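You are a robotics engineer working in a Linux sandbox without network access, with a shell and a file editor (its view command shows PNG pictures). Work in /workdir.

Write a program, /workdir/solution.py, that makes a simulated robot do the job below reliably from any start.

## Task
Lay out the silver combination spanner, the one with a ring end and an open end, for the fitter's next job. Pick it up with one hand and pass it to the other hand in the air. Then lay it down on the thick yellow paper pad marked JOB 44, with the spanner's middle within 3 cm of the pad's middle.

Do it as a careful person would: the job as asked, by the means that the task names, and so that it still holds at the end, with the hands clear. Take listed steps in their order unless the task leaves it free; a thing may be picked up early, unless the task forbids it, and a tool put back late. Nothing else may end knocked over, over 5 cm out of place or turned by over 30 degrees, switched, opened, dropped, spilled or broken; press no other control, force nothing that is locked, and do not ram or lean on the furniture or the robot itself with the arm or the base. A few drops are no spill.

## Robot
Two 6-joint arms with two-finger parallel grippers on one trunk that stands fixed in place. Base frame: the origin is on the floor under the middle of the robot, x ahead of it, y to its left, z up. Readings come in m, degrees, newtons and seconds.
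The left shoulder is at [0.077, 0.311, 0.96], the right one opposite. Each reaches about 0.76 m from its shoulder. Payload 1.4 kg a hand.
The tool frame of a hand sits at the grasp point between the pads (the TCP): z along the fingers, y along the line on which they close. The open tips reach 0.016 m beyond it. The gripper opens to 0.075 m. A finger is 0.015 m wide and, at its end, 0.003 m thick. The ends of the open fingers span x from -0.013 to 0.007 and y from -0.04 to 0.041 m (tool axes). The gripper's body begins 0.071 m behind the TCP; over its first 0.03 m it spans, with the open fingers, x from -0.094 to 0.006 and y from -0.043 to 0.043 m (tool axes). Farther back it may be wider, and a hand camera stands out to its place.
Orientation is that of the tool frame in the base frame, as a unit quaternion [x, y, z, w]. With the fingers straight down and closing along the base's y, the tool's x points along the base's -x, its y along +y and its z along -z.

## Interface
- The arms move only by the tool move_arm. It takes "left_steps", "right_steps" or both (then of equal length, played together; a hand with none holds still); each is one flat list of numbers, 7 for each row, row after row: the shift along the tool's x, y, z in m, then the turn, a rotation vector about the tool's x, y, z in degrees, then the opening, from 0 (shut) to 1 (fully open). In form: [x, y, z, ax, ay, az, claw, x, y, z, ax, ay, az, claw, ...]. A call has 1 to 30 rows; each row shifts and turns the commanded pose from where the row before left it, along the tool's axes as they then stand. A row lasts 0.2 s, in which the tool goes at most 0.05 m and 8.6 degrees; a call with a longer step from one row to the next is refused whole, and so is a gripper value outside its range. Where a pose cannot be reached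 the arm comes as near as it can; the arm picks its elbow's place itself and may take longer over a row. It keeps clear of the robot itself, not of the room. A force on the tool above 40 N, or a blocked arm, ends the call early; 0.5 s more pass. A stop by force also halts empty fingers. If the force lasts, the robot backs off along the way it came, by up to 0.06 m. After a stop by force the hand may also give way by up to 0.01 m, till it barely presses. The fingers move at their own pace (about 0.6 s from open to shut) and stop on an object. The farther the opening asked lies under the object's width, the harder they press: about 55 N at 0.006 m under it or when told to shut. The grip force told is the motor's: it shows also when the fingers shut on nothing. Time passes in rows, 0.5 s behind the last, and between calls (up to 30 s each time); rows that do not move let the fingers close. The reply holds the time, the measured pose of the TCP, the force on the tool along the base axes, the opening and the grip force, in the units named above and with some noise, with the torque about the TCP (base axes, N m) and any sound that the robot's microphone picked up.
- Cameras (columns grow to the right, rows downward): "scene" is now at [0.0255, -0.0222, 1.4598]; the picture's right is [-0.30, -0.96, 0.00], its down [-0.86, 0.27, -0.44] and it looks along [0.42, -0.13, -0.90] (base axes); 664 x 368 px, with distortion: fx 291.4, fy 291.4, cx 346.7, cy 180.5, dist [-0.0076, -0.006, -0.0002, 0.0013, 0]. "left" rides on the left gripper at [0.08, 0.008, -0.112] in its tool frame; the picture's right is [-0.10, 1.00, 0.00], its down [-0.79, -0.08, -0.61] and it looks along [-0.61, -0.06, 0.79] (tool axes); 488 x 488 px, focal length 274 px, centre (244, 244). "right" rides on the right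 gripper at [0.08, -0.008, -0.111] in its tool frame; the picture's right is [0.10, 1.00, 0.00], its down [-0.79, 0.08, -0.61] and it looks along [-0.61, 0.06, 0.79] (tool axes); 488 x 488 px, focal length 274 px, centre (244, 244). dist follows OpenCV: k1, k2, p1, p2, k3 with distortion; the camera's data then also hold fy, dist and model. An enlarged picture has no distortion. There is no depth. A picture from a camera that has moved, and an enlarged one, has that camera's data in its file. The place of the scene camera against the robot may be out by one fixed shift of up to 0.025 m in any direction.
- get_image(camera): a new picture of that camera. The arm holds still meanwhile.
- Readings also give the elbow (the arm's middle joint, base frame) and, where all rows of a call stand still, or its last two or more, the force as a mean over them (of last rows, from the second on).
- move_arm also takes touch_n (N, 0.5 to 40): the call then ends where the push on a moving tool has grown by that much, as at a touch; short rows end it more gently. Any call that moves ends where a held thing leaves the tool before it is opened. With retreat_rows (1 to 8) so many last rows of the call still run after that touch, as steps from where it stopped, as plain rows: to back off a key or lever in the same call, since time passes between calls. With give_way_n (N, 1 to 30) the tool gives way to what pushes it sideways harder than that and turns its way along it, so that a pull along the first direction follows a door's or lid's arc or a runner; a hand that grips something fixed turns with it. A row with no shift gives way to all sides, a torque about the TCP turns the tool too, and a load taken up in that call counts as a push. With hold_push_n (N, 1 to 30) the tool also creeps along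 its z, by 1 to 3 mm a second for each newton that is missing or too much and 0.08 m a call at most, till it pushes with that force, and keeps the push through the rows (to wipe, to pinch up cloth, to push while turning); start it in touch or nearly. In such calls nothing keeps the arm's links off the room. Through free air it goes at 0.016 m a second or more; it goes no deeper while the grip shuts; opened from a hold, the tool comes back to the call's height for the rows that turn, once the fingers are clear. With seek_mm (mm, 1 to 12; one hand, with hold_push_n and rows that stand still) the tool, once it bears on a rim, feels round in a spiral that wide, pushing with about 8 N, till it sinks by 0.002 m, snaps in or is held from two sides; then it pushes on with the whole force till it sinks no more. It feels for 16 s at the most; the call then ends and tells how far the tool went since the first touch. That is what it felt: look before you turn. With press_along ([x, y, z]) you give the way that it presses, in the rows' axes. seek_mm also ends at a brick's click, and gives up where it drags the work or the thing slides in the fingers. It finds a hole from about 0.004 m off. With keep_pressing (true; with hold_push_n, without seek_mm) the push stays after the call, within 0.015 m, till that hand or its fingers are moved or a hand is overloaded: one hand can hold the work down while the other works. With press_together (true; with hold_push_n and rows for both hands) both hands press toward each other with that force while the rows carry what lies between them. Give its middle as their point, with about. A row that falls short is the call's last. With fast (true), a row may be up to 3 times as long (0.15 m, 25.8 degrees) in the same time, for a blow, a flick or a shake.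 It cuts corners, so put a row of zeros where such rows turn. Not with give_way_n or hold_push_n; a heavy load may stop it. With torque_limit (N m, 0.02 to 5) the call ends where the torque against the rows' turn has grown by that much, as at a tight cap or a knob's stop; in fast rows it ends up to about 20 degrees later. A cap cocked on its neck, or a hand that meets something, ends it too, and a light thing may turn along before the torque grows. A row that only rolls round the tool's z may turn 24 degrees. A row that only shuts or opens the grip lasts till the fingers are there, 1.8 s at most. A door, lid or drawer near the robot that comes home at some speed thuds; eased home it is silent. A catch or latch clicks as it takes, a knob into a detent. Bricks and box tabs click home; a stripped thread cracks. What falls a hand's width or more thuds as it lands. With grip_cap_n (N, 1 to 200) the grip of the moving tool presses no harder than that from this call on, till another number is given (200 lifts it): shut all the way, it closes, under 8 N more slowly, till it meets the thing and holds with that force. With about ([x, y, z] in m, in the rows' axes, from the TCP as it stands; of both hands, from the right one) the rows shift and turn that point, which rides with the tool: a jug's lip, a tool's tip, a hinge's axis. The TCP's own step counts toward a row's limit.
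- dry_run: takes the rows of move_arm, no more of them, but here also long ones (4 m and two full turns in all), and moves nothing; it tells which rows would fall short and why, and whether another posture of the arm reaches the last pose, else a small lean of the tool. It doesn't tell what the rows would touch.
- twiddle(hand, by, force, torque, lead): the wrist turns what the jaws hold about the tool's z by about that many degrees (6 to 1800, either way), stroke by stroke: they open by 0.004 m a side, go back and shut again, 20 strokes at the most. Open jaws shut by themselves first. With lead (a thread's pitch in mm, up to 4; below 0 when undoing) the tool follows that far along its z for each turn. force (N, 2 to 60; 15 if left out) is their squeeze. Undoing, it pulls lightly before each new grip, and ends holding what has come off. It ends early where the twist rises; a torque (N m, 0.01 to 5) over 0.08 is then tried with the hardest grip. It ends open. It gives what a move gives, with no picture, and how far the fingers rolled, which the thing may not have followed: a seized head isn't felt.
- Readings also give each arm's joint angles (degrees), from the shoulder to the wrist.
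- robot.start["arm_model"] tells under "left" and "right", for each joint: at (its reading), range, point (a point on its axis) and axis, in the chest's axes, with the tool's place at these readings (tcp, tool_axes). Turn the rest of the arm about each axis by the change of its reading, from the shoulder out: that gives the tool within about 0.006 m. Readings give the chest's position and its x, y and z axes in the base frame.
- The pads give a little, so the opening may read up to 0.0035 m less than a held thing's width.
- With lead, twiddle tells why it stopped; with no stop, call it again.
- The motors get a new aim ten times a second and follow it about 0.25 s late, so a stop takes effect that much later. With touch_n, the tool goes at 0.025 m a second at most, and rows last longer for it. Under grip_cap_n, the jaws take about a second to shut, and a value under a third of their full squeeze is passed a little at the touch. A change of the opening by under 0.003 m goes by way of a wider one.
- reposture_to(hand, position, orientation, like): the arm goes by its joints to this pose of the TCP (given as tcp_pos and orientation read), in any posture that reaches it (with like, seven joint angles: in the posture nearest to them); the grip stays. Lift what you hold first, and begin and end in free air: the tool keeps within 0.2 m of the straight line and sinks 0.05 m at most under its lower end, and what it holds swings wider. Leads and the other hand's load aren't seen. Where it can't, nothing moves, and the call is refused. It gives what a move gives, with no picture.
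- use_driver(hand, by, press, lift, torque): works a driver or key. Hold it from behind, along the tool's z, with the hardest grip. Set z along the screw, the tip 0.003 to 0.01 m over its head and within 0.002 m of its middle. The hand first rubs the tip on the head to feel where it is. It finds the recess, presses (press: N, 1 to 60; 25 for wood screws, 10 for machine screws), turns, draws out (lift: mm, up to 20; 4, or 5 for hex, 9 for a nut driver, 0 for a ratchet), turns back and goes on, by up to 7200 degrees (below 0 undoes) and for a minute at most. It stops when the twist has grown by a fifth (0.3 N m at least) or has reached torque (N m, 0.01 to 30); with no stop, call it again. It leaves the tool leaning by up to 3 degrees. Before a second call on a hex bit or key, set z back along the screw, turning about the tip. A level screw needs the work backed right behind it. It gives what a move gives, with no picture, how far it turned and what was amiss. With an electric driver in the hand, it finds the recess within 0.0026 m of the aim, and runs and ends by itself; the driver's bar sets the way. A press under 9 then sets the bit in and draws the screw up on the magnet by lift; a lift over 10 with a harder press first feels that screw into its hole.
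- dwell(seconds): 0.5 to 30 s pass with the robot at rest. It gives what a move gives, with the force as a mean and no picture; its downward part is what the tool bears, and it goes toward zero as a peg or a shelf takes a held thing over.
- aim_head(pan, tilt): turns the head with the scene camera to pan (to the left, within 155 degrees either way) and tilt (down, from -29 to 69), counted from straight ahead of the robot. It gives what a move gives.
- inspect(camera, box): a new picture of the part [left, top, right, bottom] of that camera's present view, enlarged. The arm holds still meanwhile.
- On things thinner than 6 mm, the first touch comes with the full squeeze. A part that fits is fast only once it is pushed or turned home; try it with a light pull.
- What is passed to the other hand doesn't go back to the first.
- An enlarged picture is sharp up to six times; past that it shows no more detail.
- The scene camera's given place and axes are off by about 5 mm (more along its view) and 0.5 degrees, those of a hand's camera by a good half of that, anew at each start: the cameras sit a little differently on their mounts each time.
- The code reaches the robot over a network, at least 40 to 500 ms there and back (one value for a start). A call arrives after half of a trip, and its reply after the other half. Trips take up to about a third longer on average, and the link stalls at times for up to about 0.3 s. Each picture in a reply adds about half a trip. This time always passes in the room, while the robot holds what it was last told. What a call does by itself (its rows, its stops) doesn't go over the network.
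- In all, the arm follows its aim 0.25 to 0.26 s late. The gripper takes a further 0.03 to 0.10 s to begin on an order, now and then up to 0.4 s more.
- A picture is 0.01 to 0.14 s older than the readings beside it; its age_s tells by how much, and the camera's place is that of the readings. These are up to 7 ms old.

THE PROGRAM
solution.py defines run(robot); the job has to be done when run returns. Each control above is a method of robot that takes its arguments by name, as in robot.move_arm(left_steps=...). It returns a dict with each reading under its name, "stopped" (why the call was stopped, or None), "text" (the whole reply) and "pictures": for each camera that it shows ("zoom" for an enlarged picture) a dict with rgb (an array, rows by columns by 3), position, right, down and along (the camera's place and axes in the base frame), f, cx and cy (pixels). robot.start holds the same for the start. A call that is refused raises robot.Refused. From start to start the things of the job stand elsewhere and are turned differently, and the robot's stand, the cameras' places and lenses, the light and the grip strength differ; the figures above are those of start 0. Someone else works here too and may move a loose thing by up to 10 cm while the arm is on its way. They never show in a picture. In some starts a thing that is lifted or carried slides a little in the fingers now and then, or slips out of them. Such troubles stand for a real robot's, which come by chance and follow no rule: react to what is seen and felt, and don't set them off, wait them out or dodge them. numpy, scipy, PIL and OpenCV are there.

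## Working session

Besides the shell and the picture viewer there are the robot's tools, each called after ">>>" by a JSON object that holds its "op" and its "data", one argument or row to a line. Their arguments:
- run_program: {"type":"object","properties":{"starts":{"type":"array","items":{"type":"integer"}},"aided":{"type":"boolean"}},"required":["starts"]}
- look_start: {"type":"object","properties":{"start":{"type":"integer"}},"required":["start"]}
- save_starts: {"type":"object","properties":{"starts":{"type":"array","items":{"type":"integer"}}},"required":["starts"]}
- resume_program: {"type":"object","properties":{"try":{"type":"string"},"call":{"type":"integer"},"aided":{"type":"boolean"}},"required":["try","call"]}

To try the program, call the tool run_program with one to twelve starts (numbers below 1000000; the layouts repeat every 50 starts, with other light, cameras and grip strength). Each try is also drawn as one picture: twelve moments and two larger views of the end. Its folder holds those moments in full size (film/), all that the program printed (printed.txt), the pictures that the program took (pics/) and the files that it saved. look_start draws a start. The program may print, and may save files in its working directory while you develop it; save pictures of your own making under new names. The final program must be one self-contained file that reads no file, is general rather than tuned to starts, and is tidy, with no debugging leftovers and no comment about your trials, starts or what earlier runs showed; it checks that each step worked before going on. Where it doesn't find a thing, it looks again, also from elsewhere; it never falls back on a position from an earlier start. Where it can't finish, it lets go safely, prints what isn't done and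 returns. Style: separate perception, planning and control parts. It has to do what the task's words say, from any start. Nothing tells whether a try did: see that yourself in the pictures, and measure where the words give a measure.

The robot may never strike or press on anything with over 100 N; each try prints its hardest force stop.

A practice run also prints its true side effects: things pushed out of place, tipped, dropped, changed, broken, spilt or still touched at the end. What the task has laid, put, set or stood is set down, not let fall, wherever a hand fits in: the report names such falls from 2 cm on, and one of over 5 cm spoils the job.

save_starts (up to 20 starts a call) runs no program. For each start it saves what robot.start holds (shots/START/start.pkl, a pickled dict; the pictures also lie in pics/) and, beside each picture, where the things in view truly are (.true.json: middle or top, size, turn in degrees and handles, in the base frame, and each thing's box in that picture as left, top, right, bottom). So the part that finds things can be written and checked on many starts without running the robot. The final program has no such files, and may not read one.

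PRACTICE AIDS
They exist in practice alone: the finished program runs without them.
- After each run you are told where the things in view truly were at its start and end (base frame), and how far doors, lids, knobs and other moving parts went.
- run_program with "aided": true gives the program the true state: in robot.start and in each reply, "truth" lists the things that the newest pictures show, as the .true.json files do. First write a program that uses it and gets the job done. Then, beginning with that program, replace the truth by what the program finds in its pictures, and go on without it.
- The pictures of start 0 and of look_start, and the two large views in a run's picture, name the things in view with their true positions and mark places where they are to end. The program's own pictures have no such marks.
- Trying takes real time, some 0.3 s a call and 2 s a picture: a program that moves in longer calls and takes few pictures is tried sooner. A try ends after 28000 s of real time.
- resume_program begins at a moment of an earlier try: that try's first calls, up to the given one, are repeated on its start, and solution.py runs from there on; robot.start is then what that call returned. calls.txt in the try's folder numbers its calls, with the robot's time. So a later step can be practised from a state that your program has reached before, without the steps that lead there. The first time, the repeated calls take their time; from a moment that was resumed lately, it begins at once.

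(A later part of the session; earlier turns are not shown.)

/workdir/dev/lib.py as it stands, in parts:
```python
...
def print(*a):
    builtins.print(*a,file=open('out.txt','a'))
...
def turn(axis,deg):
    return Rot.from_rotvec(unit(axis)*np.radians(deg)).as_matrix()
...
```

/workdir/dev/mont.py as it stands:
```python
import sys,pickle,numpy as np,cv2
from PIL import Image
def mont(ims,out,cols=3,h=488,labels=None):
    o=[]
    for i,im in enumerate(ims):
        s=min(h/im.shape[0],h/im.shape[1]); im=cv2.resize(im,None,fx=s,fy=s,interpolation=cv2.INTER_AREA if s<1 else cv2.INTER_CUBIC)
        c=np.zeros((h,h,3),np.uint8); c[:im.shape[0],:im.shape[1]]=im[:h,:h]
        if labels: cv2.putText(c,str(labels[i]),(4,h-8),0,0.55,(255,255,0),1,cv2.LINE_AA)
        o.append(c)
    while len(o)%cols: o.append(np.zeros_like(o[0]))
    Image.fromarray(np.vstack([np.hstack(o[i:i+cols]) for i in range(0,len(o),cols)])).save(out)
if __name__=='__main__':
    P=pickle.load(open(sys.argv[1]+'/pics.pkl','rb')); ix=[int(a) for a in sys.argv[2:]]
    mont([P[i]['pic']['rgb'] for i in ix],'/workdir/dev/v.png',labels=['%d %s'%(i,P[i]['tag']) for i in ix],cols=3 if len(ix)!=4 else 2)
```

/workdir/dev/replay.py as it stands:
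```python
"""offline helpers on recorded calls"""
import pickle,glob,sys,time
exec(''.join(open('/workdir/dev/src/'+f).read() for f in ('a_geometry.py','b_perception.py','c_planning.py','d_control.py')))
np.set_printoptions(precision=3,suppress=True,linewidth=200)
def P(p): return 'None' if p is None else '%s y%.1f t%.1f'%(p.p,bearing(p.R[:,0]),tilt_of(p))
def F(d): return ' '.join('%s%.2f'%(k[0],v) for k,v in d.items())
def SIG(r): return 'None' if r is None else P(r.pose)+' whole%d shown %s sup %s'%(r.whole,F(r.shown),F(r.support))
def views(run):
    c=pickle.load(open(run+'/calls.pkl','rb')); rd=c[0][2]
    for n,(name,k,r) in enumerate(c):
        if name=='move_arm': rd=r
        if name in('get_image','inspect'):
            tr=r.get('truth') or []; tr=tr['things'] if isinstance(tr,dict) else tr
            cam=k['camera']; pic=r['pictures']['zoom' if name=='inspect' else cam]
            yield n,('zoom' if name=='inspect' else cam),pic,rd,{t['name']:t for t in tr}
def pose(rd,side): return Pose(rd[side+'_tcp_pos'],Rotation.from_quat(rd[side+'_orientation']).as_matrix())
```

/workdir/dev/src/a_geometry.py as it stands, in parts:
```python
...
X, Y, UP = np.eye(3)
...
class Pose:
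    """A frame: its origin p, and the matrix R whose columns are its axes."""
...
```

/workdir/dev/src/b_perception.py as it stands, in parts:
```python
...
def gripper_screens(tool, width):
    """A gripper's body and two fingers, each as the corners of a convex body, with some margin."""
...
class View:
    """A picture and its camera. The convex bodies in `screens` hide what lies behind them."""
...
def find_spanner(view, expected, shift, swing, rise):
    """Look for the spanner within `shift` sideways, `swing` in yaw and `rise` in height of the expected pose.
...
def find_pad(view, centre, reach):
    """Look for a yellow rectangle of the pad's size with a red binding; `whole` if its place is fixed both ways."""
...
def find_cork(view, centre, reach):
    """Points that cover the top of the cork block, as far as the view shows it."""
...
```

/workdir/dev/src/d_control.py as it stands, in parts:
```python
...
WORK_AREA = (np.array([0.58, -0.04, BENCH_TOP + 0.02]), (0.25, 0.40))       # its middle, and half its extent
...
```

```bash
cd /workdir; sed -n 18,70p runs/014_start22/out.txt | cut -c1-200
```

```text
#12 t30.9 left rows4 [0.529 0.223 0.792] w0.0409 F [ 0. -0.  2.] [-4. 59.  0. 68. 56. 64. 83.]  
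#13 t33.7 left rows7 [0.528 0.223 0.79 ] w0.0182 F [-2.  0.  1.] [-4. 59.  0. 68. 56. 64. 83.]  
#14 t35.5 left rows5 [0.524 0.223 0.821] w0.0182 F [10.  1. -2.] [-4. 57.  0. 66. 62. 64. 83.]  
    plan_take place 0.010 f-1 p26 r0.0 rest0 (0.0s)
    plan_offer [ 0.494 -0.14   0.835] y-100.0 t0.0 up1.00 (0.2s)
#15 t40.5 left rows21 [ 0.505 -0.063  0.836] w0.0182 F [-5.  2. -0.] [ 29.  69.   0.  38.  65.  66. 110.]  
    plan_take place 0.010 f-1 p26 r0.0 rest0 (0.0s)
#16 t45.0 right rows19 [ 0.425 -0.185  0.924] w0.0751 F [ 0. -1.  1.] [  1.  17.   0. 106.  51.  64. 102.]  
#17 t46.9 right rows6 [ 0.49  -0.163  0.907] w0.0751 F [-5.  0.  0.] [  4.  32.   0.  89.  52.  64. 105.]  
#18 get_image {'camera': 'right'}
    find_spanner [ 0.49  -0.123  0.826] y-97.6 t-5.1 up1.00 whole1 shown h1.00 r1.00 s1.00 sup h0.79 r0.77 s0.99 (1.5s)
    plan_take place 0.010 f-1 p26 r0.0 rest0 (0.0s)
#19 t50.3 right rows4 [ 0.491 -0.144  0.869] w0.0399 F [-0.  0.  2.] [  5.  36.   0.  94.  42.  60. 105.]  
#20 t51.5 right rows3 [ 0.491 -0.142  0.851] w0.0399 F [4. 0. 0.] [  5.  38.   0.  95.  39.  60. 105.]  
#21 t53.0 right rows4 [ 0.488 -0.138  0.83 ] w0.0399 F [-2.  0.  2.] [  5.  41.   0.  96.  36.  60. 105.]  
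#22 t55.7 right rows8 [ 0.491 -0.137  0.83 ] w0.0140 F [-0. -1.  1.] [  5.  41.   0.  96.  35.  60. 106.]  
#23 t57.0 left rows2 [ 0.506 -0.064  0.839] w0.0385 F [-1.  0.  1.] [ 29.  70.   0.  36.  65.  66. 110.]  
#24 t58.7 left rows5 [ 0.504 -0.019  0.851] w0.0385 F [13. -5. -1.] [ 24.  62.   0.  48.  64.  66. 106.]  
#25 t63.6 left rows21 [0.272 0.471 0.978] w0.0750 F [3. 2. 0.] [-34.   8.   0.  97.  76.  90. -34.]  
    plan_lay [ 0.561 -0.013  0.774] y-90.0 t0.0 up1.00 tcp [ 0.563 -0.026  0.78 ] (0.1s)
#26 t66.6 right rows11 [ 0.563 -0.028  0.831] w0.0140 F [-9. -3. -1.] [ 18.  68.   0.  42.  61.  65. 110.]  
#27 get_image {'camera': 'right'}
    track_spanner [ 0.558 -0.017  0.826] y-90.2 t-0.2 up1.00 (0.4s)
    find_pad [ 0.563 -0.003  0.77 ] y34.9 t-0.9 up1.00 whole1 shown f0.39 l0.72 r1.00 t0.73 sup f1.00 l1.00 r1.00 t1.00 (0.5s)
    plan_lay [ 0.563 -0.003  0.777] y150.0 t-0.0 up1.00 tcp [ 0.55  -0.001  0.782] (0.3s)
#28 t74.8 right rows30 [ 0.523 -0.05   0.818] w0.0139 F [2. 2. 1.] [ 35.  70.   0.  33.  69. 100. -46.]  
#29 t78.1 right rows13 [ 0.55  -0.001  0.811] w0.0139 F [7. 6. 0.] [  42.   71.    0.   39.   61.  114. -110.]  
#30 t79.2 right rows2 [ 0.547 -0.004  0.797] w0.0139 F [3. 3. 0.] [  42.   71.    0.   43.   58.  115. -110.]  
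#31 t80.5 right rows3 [ 0.55  -0.002  0.793] w0.0139 F [-0.  0.  0.] [  42.   71.    0.   44.   56.  115. -110.]  
#32 get_image {'camera': 'right'}
    track_spanner [ 0.564 -0.004  0.788] y149.5 t-0.5 up1.00 (0.4s)
    find_pad [0.568 0.008 0.766] y34.3 t-1.9 up1.00 whole1 shown f0.81 l0.53 r1.00 t0.48 sup f1.00 l1.00 r1.00 t0.97 (0.6s)
#33 t83.1 right rows2 [ 0.55  -0.003  0.791] w0.0257 F [-2. -3.  0.] [  42.   71.    0.   45.   55.  115. -110.]  
#34 t85.4 right rows8 [ 0.544 -0.006  0.856] w0.0257 F [ 1.  0. -2.] [  42.   67.    0.   38.   68.  115. -110.]  
#35 t91.5 right rows27 [ 0.274 -0.452  0.979] w0.0745 F [ 4. -1.  1.] [-30.   6.   0.  99.  75.  90. -31.]  
#36 inspect {'camera': 'scene', 'box': [208, 99, 510, 266]}
    find_pad [ 0.566 -0.01   0.775] y33.3 t0.9 up1.00 whole1 shown f1.00 l1.00 r1.00 t1.00 sup f0.88 l1.00 r1.00 t0.86 (0.9s)
#37 inspect {'camera': 'scene', 'box': [286, 151, 419, 225]}
    find_spanner [ 0.575 -0.021  0.759] y146.5 t-3.7 up1.00 whole1 shown h1.00 r1.00 s1.00 sup h0.70 r0.88 s0.97 (0.9s)
>>> The spanner's middle lies 1.2 cm from the pad's.
>>> Done: the spanner was passed from the left hand to the right and lies on the pad.
```

View /workdir/runs/014_start22/film.png

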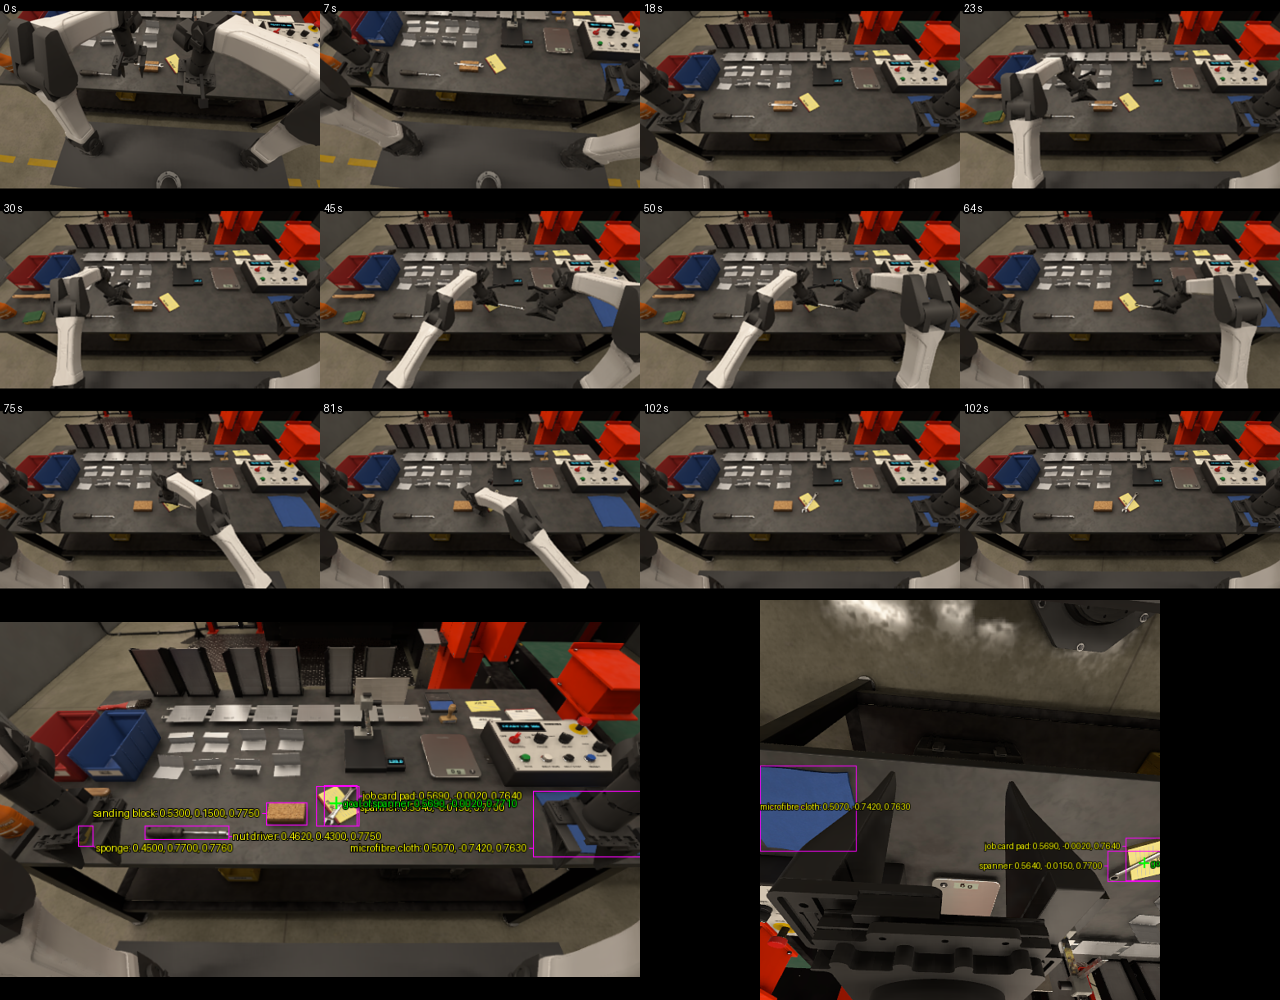

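```bash
cd /workdir/dev; cat > t9.py <<'E'
from replay import *
from mont import mont
ims=[];lab=[]
for s,ns in ((26,(21,23,46)),(29,(20,22,24))):
    for n,cam,pic,rd,tr in views('../runs/014_start%d'%s):
        if n in ns: ims.append(pic['rgb']); lab.append('%d#%d'%(s,n))
mont(ims,'v.png',3,440,lab)
for run in sorted(glob.glob('../runs/013_*')):
    blk=None
    for n,cam,pic,rd,tr in list(views(run))[:5]:
        sp=np.array(tr['spanner']['centre'])
        if cam=='zoom' and blk is None:
            v=View(pic); c=find_cork(v,*WORK_AREA); blk=1
            pd=find_pad(v,*WORK_AREA).pose.p; off=pd-np.array(tr['job card pad']['centre'])-[0,0,.004]
            print(run[-7:],'scene',((c.min(0)-sp-off)[:2]*1000).round(),((c.max(0)-sp-off)[:2]*1000).round(),end=' ')
        if cam=='left':
            v=View(pic,gripper_screens(pose(rd,'left'),rd['left_grip_width'])); s=find_spanner(v,Pose(sp,turn(UP,-90)),.02,8,.02).pose.p
            c=find_cork(v,s,(.16,.16)); print('hand',((c.min(0)-s)[:2]*1000).round(),((c.max(0)-s)[:2]*1000).round()); break
E
python3 t9.py
```

```text
start14 scene [-24. -52.] [36. 56.] hand [-28. -48.] [28. 52.]
start15 scene [-27. -51.] [33. 57.] hand [-28. -52.] [32. 56.]
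start16 scene [-25. -49.] [39. 59.] hand [-28. -52.] [28. 52.]
start17 scene [-13. -52.] [51. 60.] hand [-28. -52.] [36. 56.]
start18 scene [-33. -52.] [31. 56.] hand [-28. -56.] [32. 52.]
start19 scene [-20. -52.] [44. 60.] hand [-28. -52.] [28. 52.]
start20 scene [-32. -53.] [32. 55.] hand [-28. -52.] [32. 52.]
start21 scene [-30. -53.] [34. 59.] Traceback (most recent call last):
  File "/workdir/dev/t9.py", line 18, in <module>
    c=find_cork(v,s,(.16,.16)); print('hand',((c.min(0)-s)[:2]*1000).round(),((c.max(0)-s)[:2]*1000).round()); break
                                               ~~~~~^^^
    return umr_minimum(a, axis, None, out, keepdims, initial, where)
ValueError: zero-size array to reduction operation minimum which has no identity
```

View /workdir/dev/v.png

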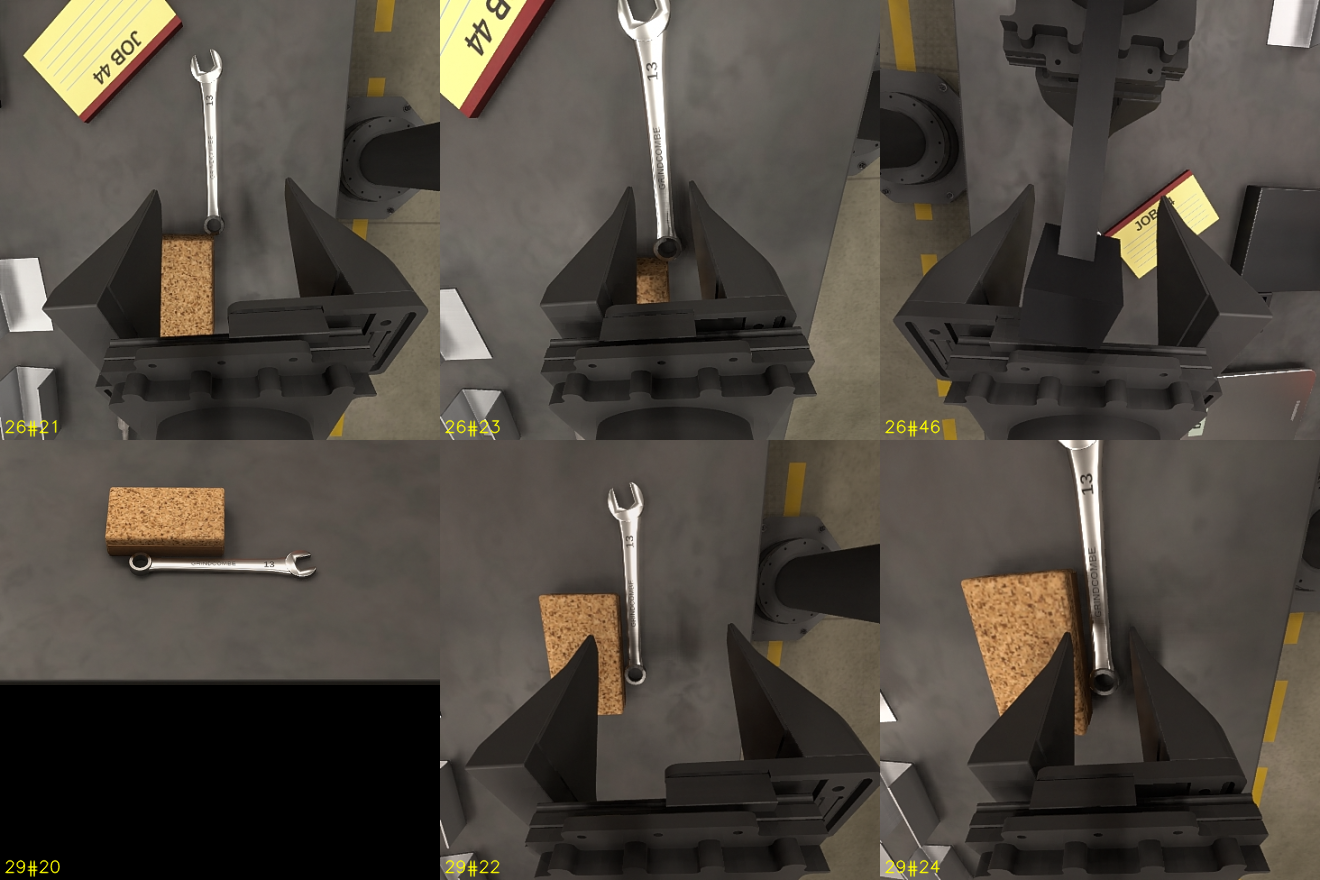

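```bash
cd /workdir && ls && ls dev dev/src runs && wc -l dev/src/*.py && cat dev/build.sh && cat dev/src/a_geometry.py dev/src/b_perception.py
```

```text
dev
out.txt
pics
runs
shots
solution.py
start0
dev:
build.sh
e1.py
e2.py
e3.py
e4.py
e5.py
kin.py
lib.py
list.py
m0.png
m12.png
m18.png
m24.png
m6.png
mont.py
r1.py
r2.py
r3.py
rect.py
replay.py
s1.py
src
t1.py
t2.py
t3.py
t4.py
t5.py
t6.py
t7.py
t8.py
t9.py
v.png
v2.png

dev/src:
a_geometry.py
b_perception.py
c_planning.py
d_control.py
z_dev.py

runs:
004_start0
005_start0
006_start0
007_start0
008_start1
008_start10
008_start2
008_start3
008_start4
008_start5
008_start6
008_start7
008_start8
008_start9
009_start1
009_start10
009_start3
009_start4
010_start5
011_start0
011_start1
011_start2
011_start3
011_start4
011_start6
012_start10
012_start11
012_start12
012_start13
012_start4
012_start7
012_start8
012_start9
013_start14
013_start15
013_start16
013_start17
013_start18
013_start19
013_start20
013_start21
014_start22
014_start23
014_start24
014_start25
014_start26
014_start27
014_start28
014_start29
   63 dev/src/a_geometry.py
  325 dev/src/b_perception.py
  292 dev/src/c_planning.py
  398 dev/src/d_control.py
   49 dev/src/z_dev.py
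 1127 total
#!/bin/bash
cd /workdir/dev/src
if [ "$1" = final ]; then cat a_geometry.py b_perception.py c_planning.py d_control.py > /workdir/solution.py
else cat a_geometry.py b_perception.py c_planning.py d_control.py z_dev.py $1 > /workdir/solution.py; fi
"""Lay the combination spanner out on the yellow job pad, passing it from the left hand to the right.

The file has four parts: geometry, perception, planning and control. Lengths are in metres, angles in
degrees and places in the robot's base frame unless something else is said.
"""
import itertools

import cv2
import numpy as np
from scipy.spatial.transform import Rotation

# ======================================================================================================
# Geometry
# ======================================================================================================

X, Y, UP = np.eye(3)
FINGERS_DOWN = np.diag([-1.0, 1.0, -1.0])


def unit(vector):
    return np.asarray(vector, float) / np.linalg.norm(vector, axis=-1, keepdims=True)


def turn(axis, angle):
    return Rotation.from_rotvec(unit(axis) * angle, degrees=True).as_matrix()


def heading(angle):
    return turn(UP, angle) @ X


def bearing(vector):
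    return np.degrees(np.arctan2(vector[1], vector[0]))


class Pose:
    """A frame: its origin p, and the matrix R whose columns are its axes."""

    def __init__(self, p, R):
        self.p = np.array(p, float)
        self.R = np.array(R, float)

    def __matmul__(self, other):
        return Pose(self.at(other.p), self.R @ other.R)

    def inverse(self):
        return Pose(-self.p @ self.R, self.R.T)

    def at(self, local):
        return self.p + np.asarray(local) @ self.R.T

    def shifted(self, shift):
        return Pose(self.p + shift, self.R)

    def stepped(self, step):
        """The pose after a step (shift, rotation vector) along its own axes."""
        return self @ Pose(step[:3], Rotation.from_rotvec(step[3:], degrees=True).as_matrix())

    def step_to(self, other):
        relative = self.inverse() @ other
        return np.r_[relative.p, Rotation.from_matrix(relative.R).as_rotvec(degrees=True)]


# ======================================================================================================
# Perception
# ======================================================================================================

BENCH_TOP = 0.76                        # nominal: it centres the searches, the hand cameras then measure
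BLOCK_TOP = BENCH_TOP + 0.03            # the cork block, and about the other low things on the bench
PAD_TOP = BENCH_TOP + 0.008
PAD_HALF = np.array([0.0635, 0.038])
PAD_BINDING = 0.006
RING_AT, HEAD_AT = -0.077, 0.0718       # centres of the spanner's two ends, from its middle
SHANK = np.array([[-0.067, 0.0056], [-0.05, 0.005], [0.0, 0.0055], [0.042, 0.0062], [0.059, 0.0083]])


class Outline:
    """The edges of a flat thing: points in its own frame, each with its direction, height and part name."""

    def __init__(self):
        self.points, self.tangents = np.empty((0, 3)), np.empty((0, 3))
        self.half, self.wall, self.part = np.empty(0), np.empty(0, bool), np.empty(0, str)

    def add(self, part, corners, half_thickness, wall=True, spacing=0.001):
        """Add a run of edge that has the material on its left. Without a wall only its near rim shows."""
        corners = np.c_[corners, np.zeros(len(corners))]
        run = np.r_[0, np.cumsum(np.linalg.norm(np.diff(corners, axis=0), axis=1))]
        count = int(run[-1] / spacing) + 1
        ends = np.column_stack([np.interp(np.linspace(0, run[-1], count + 1), run, c) for c in corners.T])
        self.points = np.vstack([self.points, (ends[1:] + ends[:-1]) / 2])
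        self.tangents = np.vstack([self.tangents, unit(np.diff(ends, axis=0))])
        self.half = np.r_[self.half, [half_thickness] * count]
        self.wall = np.r_[self.wall, [wall] * count]
        self.part = np.r_[self.part, [part] * count]

    def edges(self, pose, eye):
        """Points, tangents and part names of the rims that show from eye, in the thing's frame."""
        sight = unit(pose.inverse().at(eye) - self.points)
        far = np.flatnonzero(self.wall & ((sight * np.cross(self.tangents, UP)).sum(axis=1) > 0.15))
        index = np.r_[np.arange(len(self.points)), far]
        heights = np.sign(sight[:, 2].mean()) * np.r_[self.half, -self.half[far]]
        return self.points[index] + np.outer(heights, UP), self.tangents[index], self.part[index]


def spanner_outline():
    """The spanner, with x from the ring toward the open end."""
    def arc(centre, radius, first, last):
        angles = np.radians(np.linspace(first, last, 40))
        return centre + radius * np.c_[np.cos(angles), np.sin(angles)]

    ring, head = (RING_AT, 0.0), (HEAD_AT, 0.0015)
    jaw = [[0.0858, -0.0024], [0.0716, -0.0057], [0.0668, 0.0003], [0.0678, 0.0071], [0.0815, 0.0109]]
    outline = Outline()
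    outline.add("ring", arc(ring, 0.0099, 32, 328), 0.0045)
    outline.add("ring", arc(ring, 0.0099, -32, 32), 0.0045, wall=False)
    outline.add("ring", arc(ring, 0.007, 360, 0), 0.0045)
    outline.add("shank", SHANK[::-1], 0.0018, spacing=0.002)
    outline.add("shank", SHANK * [1, -1], 0.0018, spacing=0.002)
    outline.add("head", arc(head, 0.0144, 44, 150), 0.0027)
    outline.add("head", arc(head, 0.0144, 150, 224), 0.0027, wall=False)
    outline.add("head", arc(head, 0.0144, 224, 342), 0.0027)
    outline.add("head", jaw, 0.0027)
    return outline


def pad_outline():
    """The pad's yellow face; the red binding lies along its +y side."""
    long, wide = PAD_HALF
    corners = [[-long, -wide], [long, -wide], [long, wide - PAD_BINDING], [-long, wide - PAD_BINDING]]
    outline = Outline()
    for part, first, second in zip(("foot", "right", "top", "left"), corners, corners[1:] + corners[:1]):
        outline.add(part, [first, second], 0.0, wall=False, spacing=0.002)
    return outline


SPANNER, PAD = spanner_outline(), pad_outline()


def edge_field(image):
    """Edge direction (as a doubled angle) at each pixel, about equally strong for faint and bold edges."""
    smooth = cv2.GaussianBlur(image, (0, 0), 0.8)
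    across, down = (cv2.Sobel(smooth, cv2.CV_32F, dx, 1 - dx, scale=1 / 8) for dx in (1, 0))
    scale = 2 * cv2.GaussianBlur((across ** 2 + down ** 2).mean(axis=2), (0, 0), 2.0) + 1.5 ** 2
    return np.dstack([(across ** 2 - down ** 2).mean(axis=2), (2 * across * down).mean(axis=2)]) / scale[..., None]


def doubled(directions):
    return np.c_[directions[:, 0] ** 2 - directions[:, 1] ** 2, 2 * directions[:, 0] * directions[:, 1]]


def sample(image, pixels):
    return cv2.remap(image, pixels.astype(np.float32), None, cv2.INTER_LINEAR)


def correlate(image, kernel):
    return cv2.filter2D(image, -1, kernel.astype(np.float32), borderType=cv2.BORDER_CONSTANT)


def gripper_screens(tool, width):
    """A gripper's body and two fingers, each as the corners of a convex body, with some margin."""
    def slab(xs, ys, z):
        return [(x, y, z) for x in xs for y in ys]

    bodies = [slab((-0.094, 0.012), (-0.07, 0.07), -0.06) + slab((-0.094, 0.012), (-0.07, 0.07), -0.1)]
    for side in (1, -1):
        bodies.append(slab((-0.003, 0.009), side * (width / 2 + np.array([-0.001, 0.006])), 0.019)
                      + slab((-0.07, 0.009), side * (width / 2 + np.array([-0.001, 0.027])), -0.06))
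    return [tool.at(body) for body in bodies]


def spanner_screen(spanner):
    """The corners of a box round the spanner's shank."""
    return spanner.at(list(itertools.product((-0.088, 0.088), (-0.009, 0.009), (-0.003, 0.003))))


class View:
    """A picture and its camera. The convex bodies in `screens` hide what lies behind them."""

    def __init__(self, picture, screens=()):
        self.rgb = picture["rgb"].astype(np.float32)
        self.eye = np.array(picture["position"], float)
        self.axes = unit([picture["right"], picture["down"], picture["along"]])
        self.focal = np.array([picture["f"], picture.get("fy", picture["f"])])
        self.centre = np.array([picture["cx"], picture["cy"]]) - 0.5
        hidden = np.ones(self.rgb.shape[:2], np.uint8)
        hidden[2:-2, 2:-2] = 0
        for body in screens:
            cv2.fillConvexPoly(hidden, cv2.convexHull(self.project(body).astype(np.int32)), 1)
        self.clear = 1 - hidden.astype(np.float32)
        self.field = edge_field(self.rgb)
        bench_grey = np.maximum(np.median(self.rgb[hidden == 0], axis=0), 1)
        self.colours = cv2.GaussianBlur(self.rgb, (0, 0), 1.0) / bench_grey

    def project(self, points):
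        local = (np.asarray(points) - self.eye) @ self.axes.T
        return self.centre + self.focal * local[..., :2] / np.maximum(local[..., 2:], 1e-3)

    def slide(self, points, height):
        """Move points along their lines of sight to the given height."""
        rays = np.asarray(points) - self.eye
        return self.eye + rays * (height - self.eye[2]) / rays[..., 2:]

    def shows(self, points):
        return sample(self.clear, self.project(points)[None])[0] > 0.99


class TopView:
    """A view as seen from straight above on a level plane: columns run along x and rows along y."""

    def __init__(self, view, centre, reach, cell):
        self.view, self.centre, self.cell = view, np.array(centre, float), cell
        xs, ys = (np.arange(c - r, c + r, cell) for c, r in zip(centre, reach))
        self.points = np.dstack([*np.meshgrid(xs, ys), np.full((len(ys), len(xs)), centre[2])])
        self.pixels = view.project(self.points)
        self.clear = cv2.erode(self.of(view.clear), np.ones((5, 5)))

    def of(self, image):
        return sample(image, self.pixels)

    def peaks(self, scores, count, apart):
        """The cells with the best scores, at least `apart` from each other."""
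        scores, cells = scores.copy(), []
        for _ in range(count):
            cell = cv2.minMaxLoc(scores)[3]
            cells.append(cell[::-1])
            cv2.circle(scores, cell, int(apart / self.cell), -1e9, -1)
        return cells


class Sighting:
    """A thing's pose and, for each part of its outline, the share in view and the share of that borne out."""

    def __init__(self, pose, shown, support):
        self.pose, self.shown, self.support = pose, shown, support
        self.score = sum(shown[part] * (support[part] - 0.45) for part in shown)
        self.whole = False

    def bears_out(self, part, shown, support):
        return self.shown[part] >= shown and self.support[part] >= support


def fit(view, outline, start, expected, spread, slack):
    """Pull an outline from the pose `start` onto the picture's edges, which are first sought within `slack`.

    It is held to the pose `expected` by `spread`, the standard deviations of shift and turn in its own axes.
    """
    pose, spread = start, np.array(spread, float)
    per_metre = view.focal[0] / np.linalg.norm(start.p - view.eye)
    finest = max(0.8, 0.0004 * per_metre)
    steps = np.linspace(-2.5, 2.5, 21)
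    for width in np.r_[np.geomspace(max(slack * per_metre, finest), finest, 20), [finest] * 12]:
        local, tangents, parts = outline.edges(pose, view.eye)
        pixels, shown = view.project(pose.at(local)), view.shows(pose.at(local))
        normals = unit(view.project(pose.at(local + 1e-4 * tangents)) - pixels)[:, ::-1] * [1, -1]
        probes = sample(view.field, pixels[:, None] + width * steps[:, None] * normals[:, None])
        strength = np.maximum((probes * doubled(normals)[:, None]).sum(axis=2), 0) * shown[:, None]
        pull = strength ** 2 * np.exp(-steps ** 2 / 2)
        offsets = width * (pull @ steps) / (pull.sum(axis=1) + 1e-6)
        weights = np.minimum(pull.max(axis=1) / 0.25, 1) / (3 * width) ** 2
        slopes = np.column_stack([((view.project(pose.stepped(nudge).at(local)) - pixels) * normals).sum(axis=1)
                                  for nudge in np.diag(spread) * 0.01]) / 0.01
        system = slopes.T @ (weights[:, None] * slopes) + np.eye(6)
        drive = slopes.T @ (weights * offsets) + pose.step_to(expected) / spread
        pose = pose.stepped(np.linalg.solve(system, drive) * spread)
    borne = np.minimum(strength[:, np.abs(steps) <= 1].max(axis=1) / 0.5, 1)
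    members = {str(part): parts == part for part in np.unique(parts)}
    return Sighting(pose, {part: shown[of].mean() for part, of in members.items()},
                    {part: borne[of].sum() / max(shown[of].sum(), 1) for part, of in members.items()})


def spanner_candidates(top, yaws, heights, count):
    """Slide the spanner's ring, shank and head over a top view; give the poses where the three agree best."""
    view, level = top.view, top.centre[2]
    field = cv2.GaussianBlur(edge_field(top.of(view.rgb)) * top.clear[..., None], (0, 0), 0.001 / top.cell)

    def agreement(attitude, part, anchor):
        pose = Pose(top.centre, attitude)
        local, tangents, parts = SPANNER.edges(pose, view.eye)
        points = view.slide(pose.at(local[parts == part] - anchor * X), level)
        cells = np.rint((points - top.centre)[:, 1::-1] / top.cell).astype(int)
        half = np.abs(cells).max(axis=0)
        kernel = np.zeros((*(2 * half + 1), 2))
        np.add.at(kernel, tuple((cells + half).T), -doubled(tangents[parts == part] @ attitude.T) / len(cells))
        return np.sqrt(np.maximum(sum(correlate(field[..., k], kernel[..., k]) for k in (0, 1)), 0))

    def offset_by(scores, offset):
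        return cv2.warpAffine(scores, np.c_[np.eye(2), -offset[:2] / top.cell], scores.shape[::-1])

    best, choice, options = np.zeros_like(top.clear), np.zeros(top.clear.shape, int), []
    ring = agreement(np.eye(3), "ring", RING_AT)
    for yaw in yaws:
        shank = agreement(turn(UP, yaw), "shank", 0.0)
        for attitude in (turn(UP, yaw), turn(UP, yaw) @ turn(X, 180)):
            head = agreement(attitude, "head", HEAD_AT)
            for height in heights:
                along = heading(yaw) * (view.eye[2] - level) / (view.eye[2] - height)
                scores = shank + offset_by(ring, RING_AT * along) + offset_by(head, HEAD_AT * along)
                choice[scores > best] = len(options)
                best = np.maximum(best, scores)
                options.append((height, attitude))
    picks = [(top.points[cell], *options[choice[cell]]) for cell in top.peaks(best, count, apart=0.006)]
    return [Pose(view.slide(point, height), attitude) for point, height, attitude in picks]


def find_spanner(view, expected, shift, swing, rise):
    """Look for the spanner within `shift` sideways, `swing` in yaw and `rise` in height of the expected pose.

    Gives None unless the picture bears out the shank and an end; with both ends the sighting is `whole`.
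    """
    top = TopView(view, expected.p, (shift + 0.11, shift + 0.11), 0.001)
    yaws = bearing(expected.R[:, 0]) + np.arange(-swing, swing + 1, 2)
    heights = expected.p[2] + np.linspace(-rise, rise, 2 * int(rise / np.linalg.norm(expected.p - view.eye) / 0.025) + 3)
    spread = (shift, shift, rise, 2, 10, swing)
    best = max((fit(view, SPANNER, start, Pose(expected.p, start.R), spread, slack=0.002)
                for start in spanner_candidates(top, yaws, heights, 5)), key=lambda sighting: sighting.score)
    ends = [best.bears_out(end, shown=0.6, support=0.55) for end in ("ring", "head")]
    best.whole = all(ends)
    return best if best.bears_out("shank", shown=0.5, support=0.6) and any(ends) else None


def track_spanner(view, known):
    """Correct the spanner's place and yaw from close by, where only one end shows; its height stays."""
    spread = (0.006, 0.006, 0.0002, 0.2, 0.2, 3)
    starts = [known.shifted(known.R @ [along, across, 0]) for along in (-0.005, 0, 0.005) for across in (-0.004, 0.004)]
    best = max((fit(view, SPANNER, start, known, spread, slack=0.003) for start in starts),
               key=lambda sighting: sighting.score)
    end_seen = any(best.bears_out(end, shown=0.5, support=0.55) for end in ("ring", "head"))
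    return best.pose if best.bears_out("shank", shown=0.3, support=0.7) and end_seen else None


def is_yellow(colours):
    red, green, blue = np.moveaxis(colours, -1, 0)
    return (green > 1.4) & (green > 0.9 * red) & (green < 1.2 * red) & (blue < 0.86 * green)


def is_red(colours):
    red, green, blue = np.moveaxis(colours, -1, 0)
    return (red > 1.35 * green) & (red > 1.35 * blue)


def find_pad(view, centre, reach):
    """Look for a yellow rectangle of the pad's size with a red binding; `whole` if its place is fixed both ways."""
    top = TopView(view, [*centre[:2], PAD_TOP], reach, 0.002)
    yellow = cv2.morphologyEx(is_yellow(top.of(view.colours)).astype(np.float32), cv2.MORPH_CLOSE, np.ones((5, 5)))
    marks = np.arange(-45, 46) * top.cell
    grid = np.dstack(np.meshgrid(marks, marks))
    yaws, scores = np.arange(0, 180, 4), []
    for yaw in yaws:
        beyond = (np.abs(grid @ turn(UP, yaw)[:2, :2]) - PAD_HALF + [0, PAD_BINDING / 2]).max(axis=2)
        face, border = beyond < 0, (beyond > 0.003) & (beyond < 0.014)
        scores.append((correlate((1.5 * yellow - 0.5) * top.clear, face)
                       + correlate((0.15 - 1.15 * yellow) * top.clear, border)) / face.sum())
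    scores, sightings = np.array(scores), []
    for cell in top.peaks(scores.max(axis=0), 2, apart=0.05):
        if scores[:, cell[0], cell[1]].max() < 0.16:
            continue
        for half_turn in (0, 180):
            attitude = turn(UP, yaws[scores[:, cell[0], cell[1]].argmax()] + half_turn)
            start = Pose(top.points[cell] + attitude[:, 1] * PAD_BINDING / 2, attitude)
            sighting = fit(view, PAD, start, start, (0.02, 0.02, 0.012, 3, 3, 6), slack=0.004)
            binding = sighting.pose.at([[x, PAD_HALF[1] - PAD_BINDING / 2, 0] for x in np.linspace(-0.058, 0.058, 30)])
            shown = view.shows(binding)
            redness = is_red(sample(view.colours, view.project(binding)[None])[0])[shown].sum()
            if shown.sum() < 8 or redness > 0.3 * shown.sum():
                sighting.score += redness / len(binding)
                sightings.append(sighting)
    if not sightings:
        return None
    best = max(sightings, key=lambda sighting: sighting.score)
    best.whole = all(any(best.bears_out(side, shown=0.4, support=0.55) for side in pair)
                     for pair in (("foot", "top"), ("left", "right")))
    return best


def find_cork(view, centre, reach):
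    """Points that cover the top of the cork block, as far as the view shows it."""
    top = TopView(view, [*centre[:2], BLOCK_TOP], reach, 0.001)
    red, green, blue = np.moveaxis(cv2.GaussianBlur(top.of(view.colours), (0, 0), 1.5), -1, 0)
    cork = (red > 1.45) & (green > 0.68 * red) & (green < 0.89 * red) & (blue < 0.88 * green) & (top.clear > 0.5)
    cork = cv2.morphologyEx(cork.astype(np.uint8), cv2.MORPH_OPEN, np.ones((5, 5)))
    cork = cv2.morphologyEx(cork, cv2.MORPH_CLOSE, np.ones((25, 25)))
    covered = np.zeros_like(cork)
    for patch in cv2.findContours(cork, cv2.RETR_EXTERNAL, cv2.CHAIN_APPROX_SIMPLE)[0]:
        if cv2.contourArea(patch) * top.cell ** 2 > 0.0008:
            cv2.fillConvexPoly(covered, cv2.convexHull(patch), 1)
    return top.points[::4, ::4][covered[::4, ::4] > 0]
```

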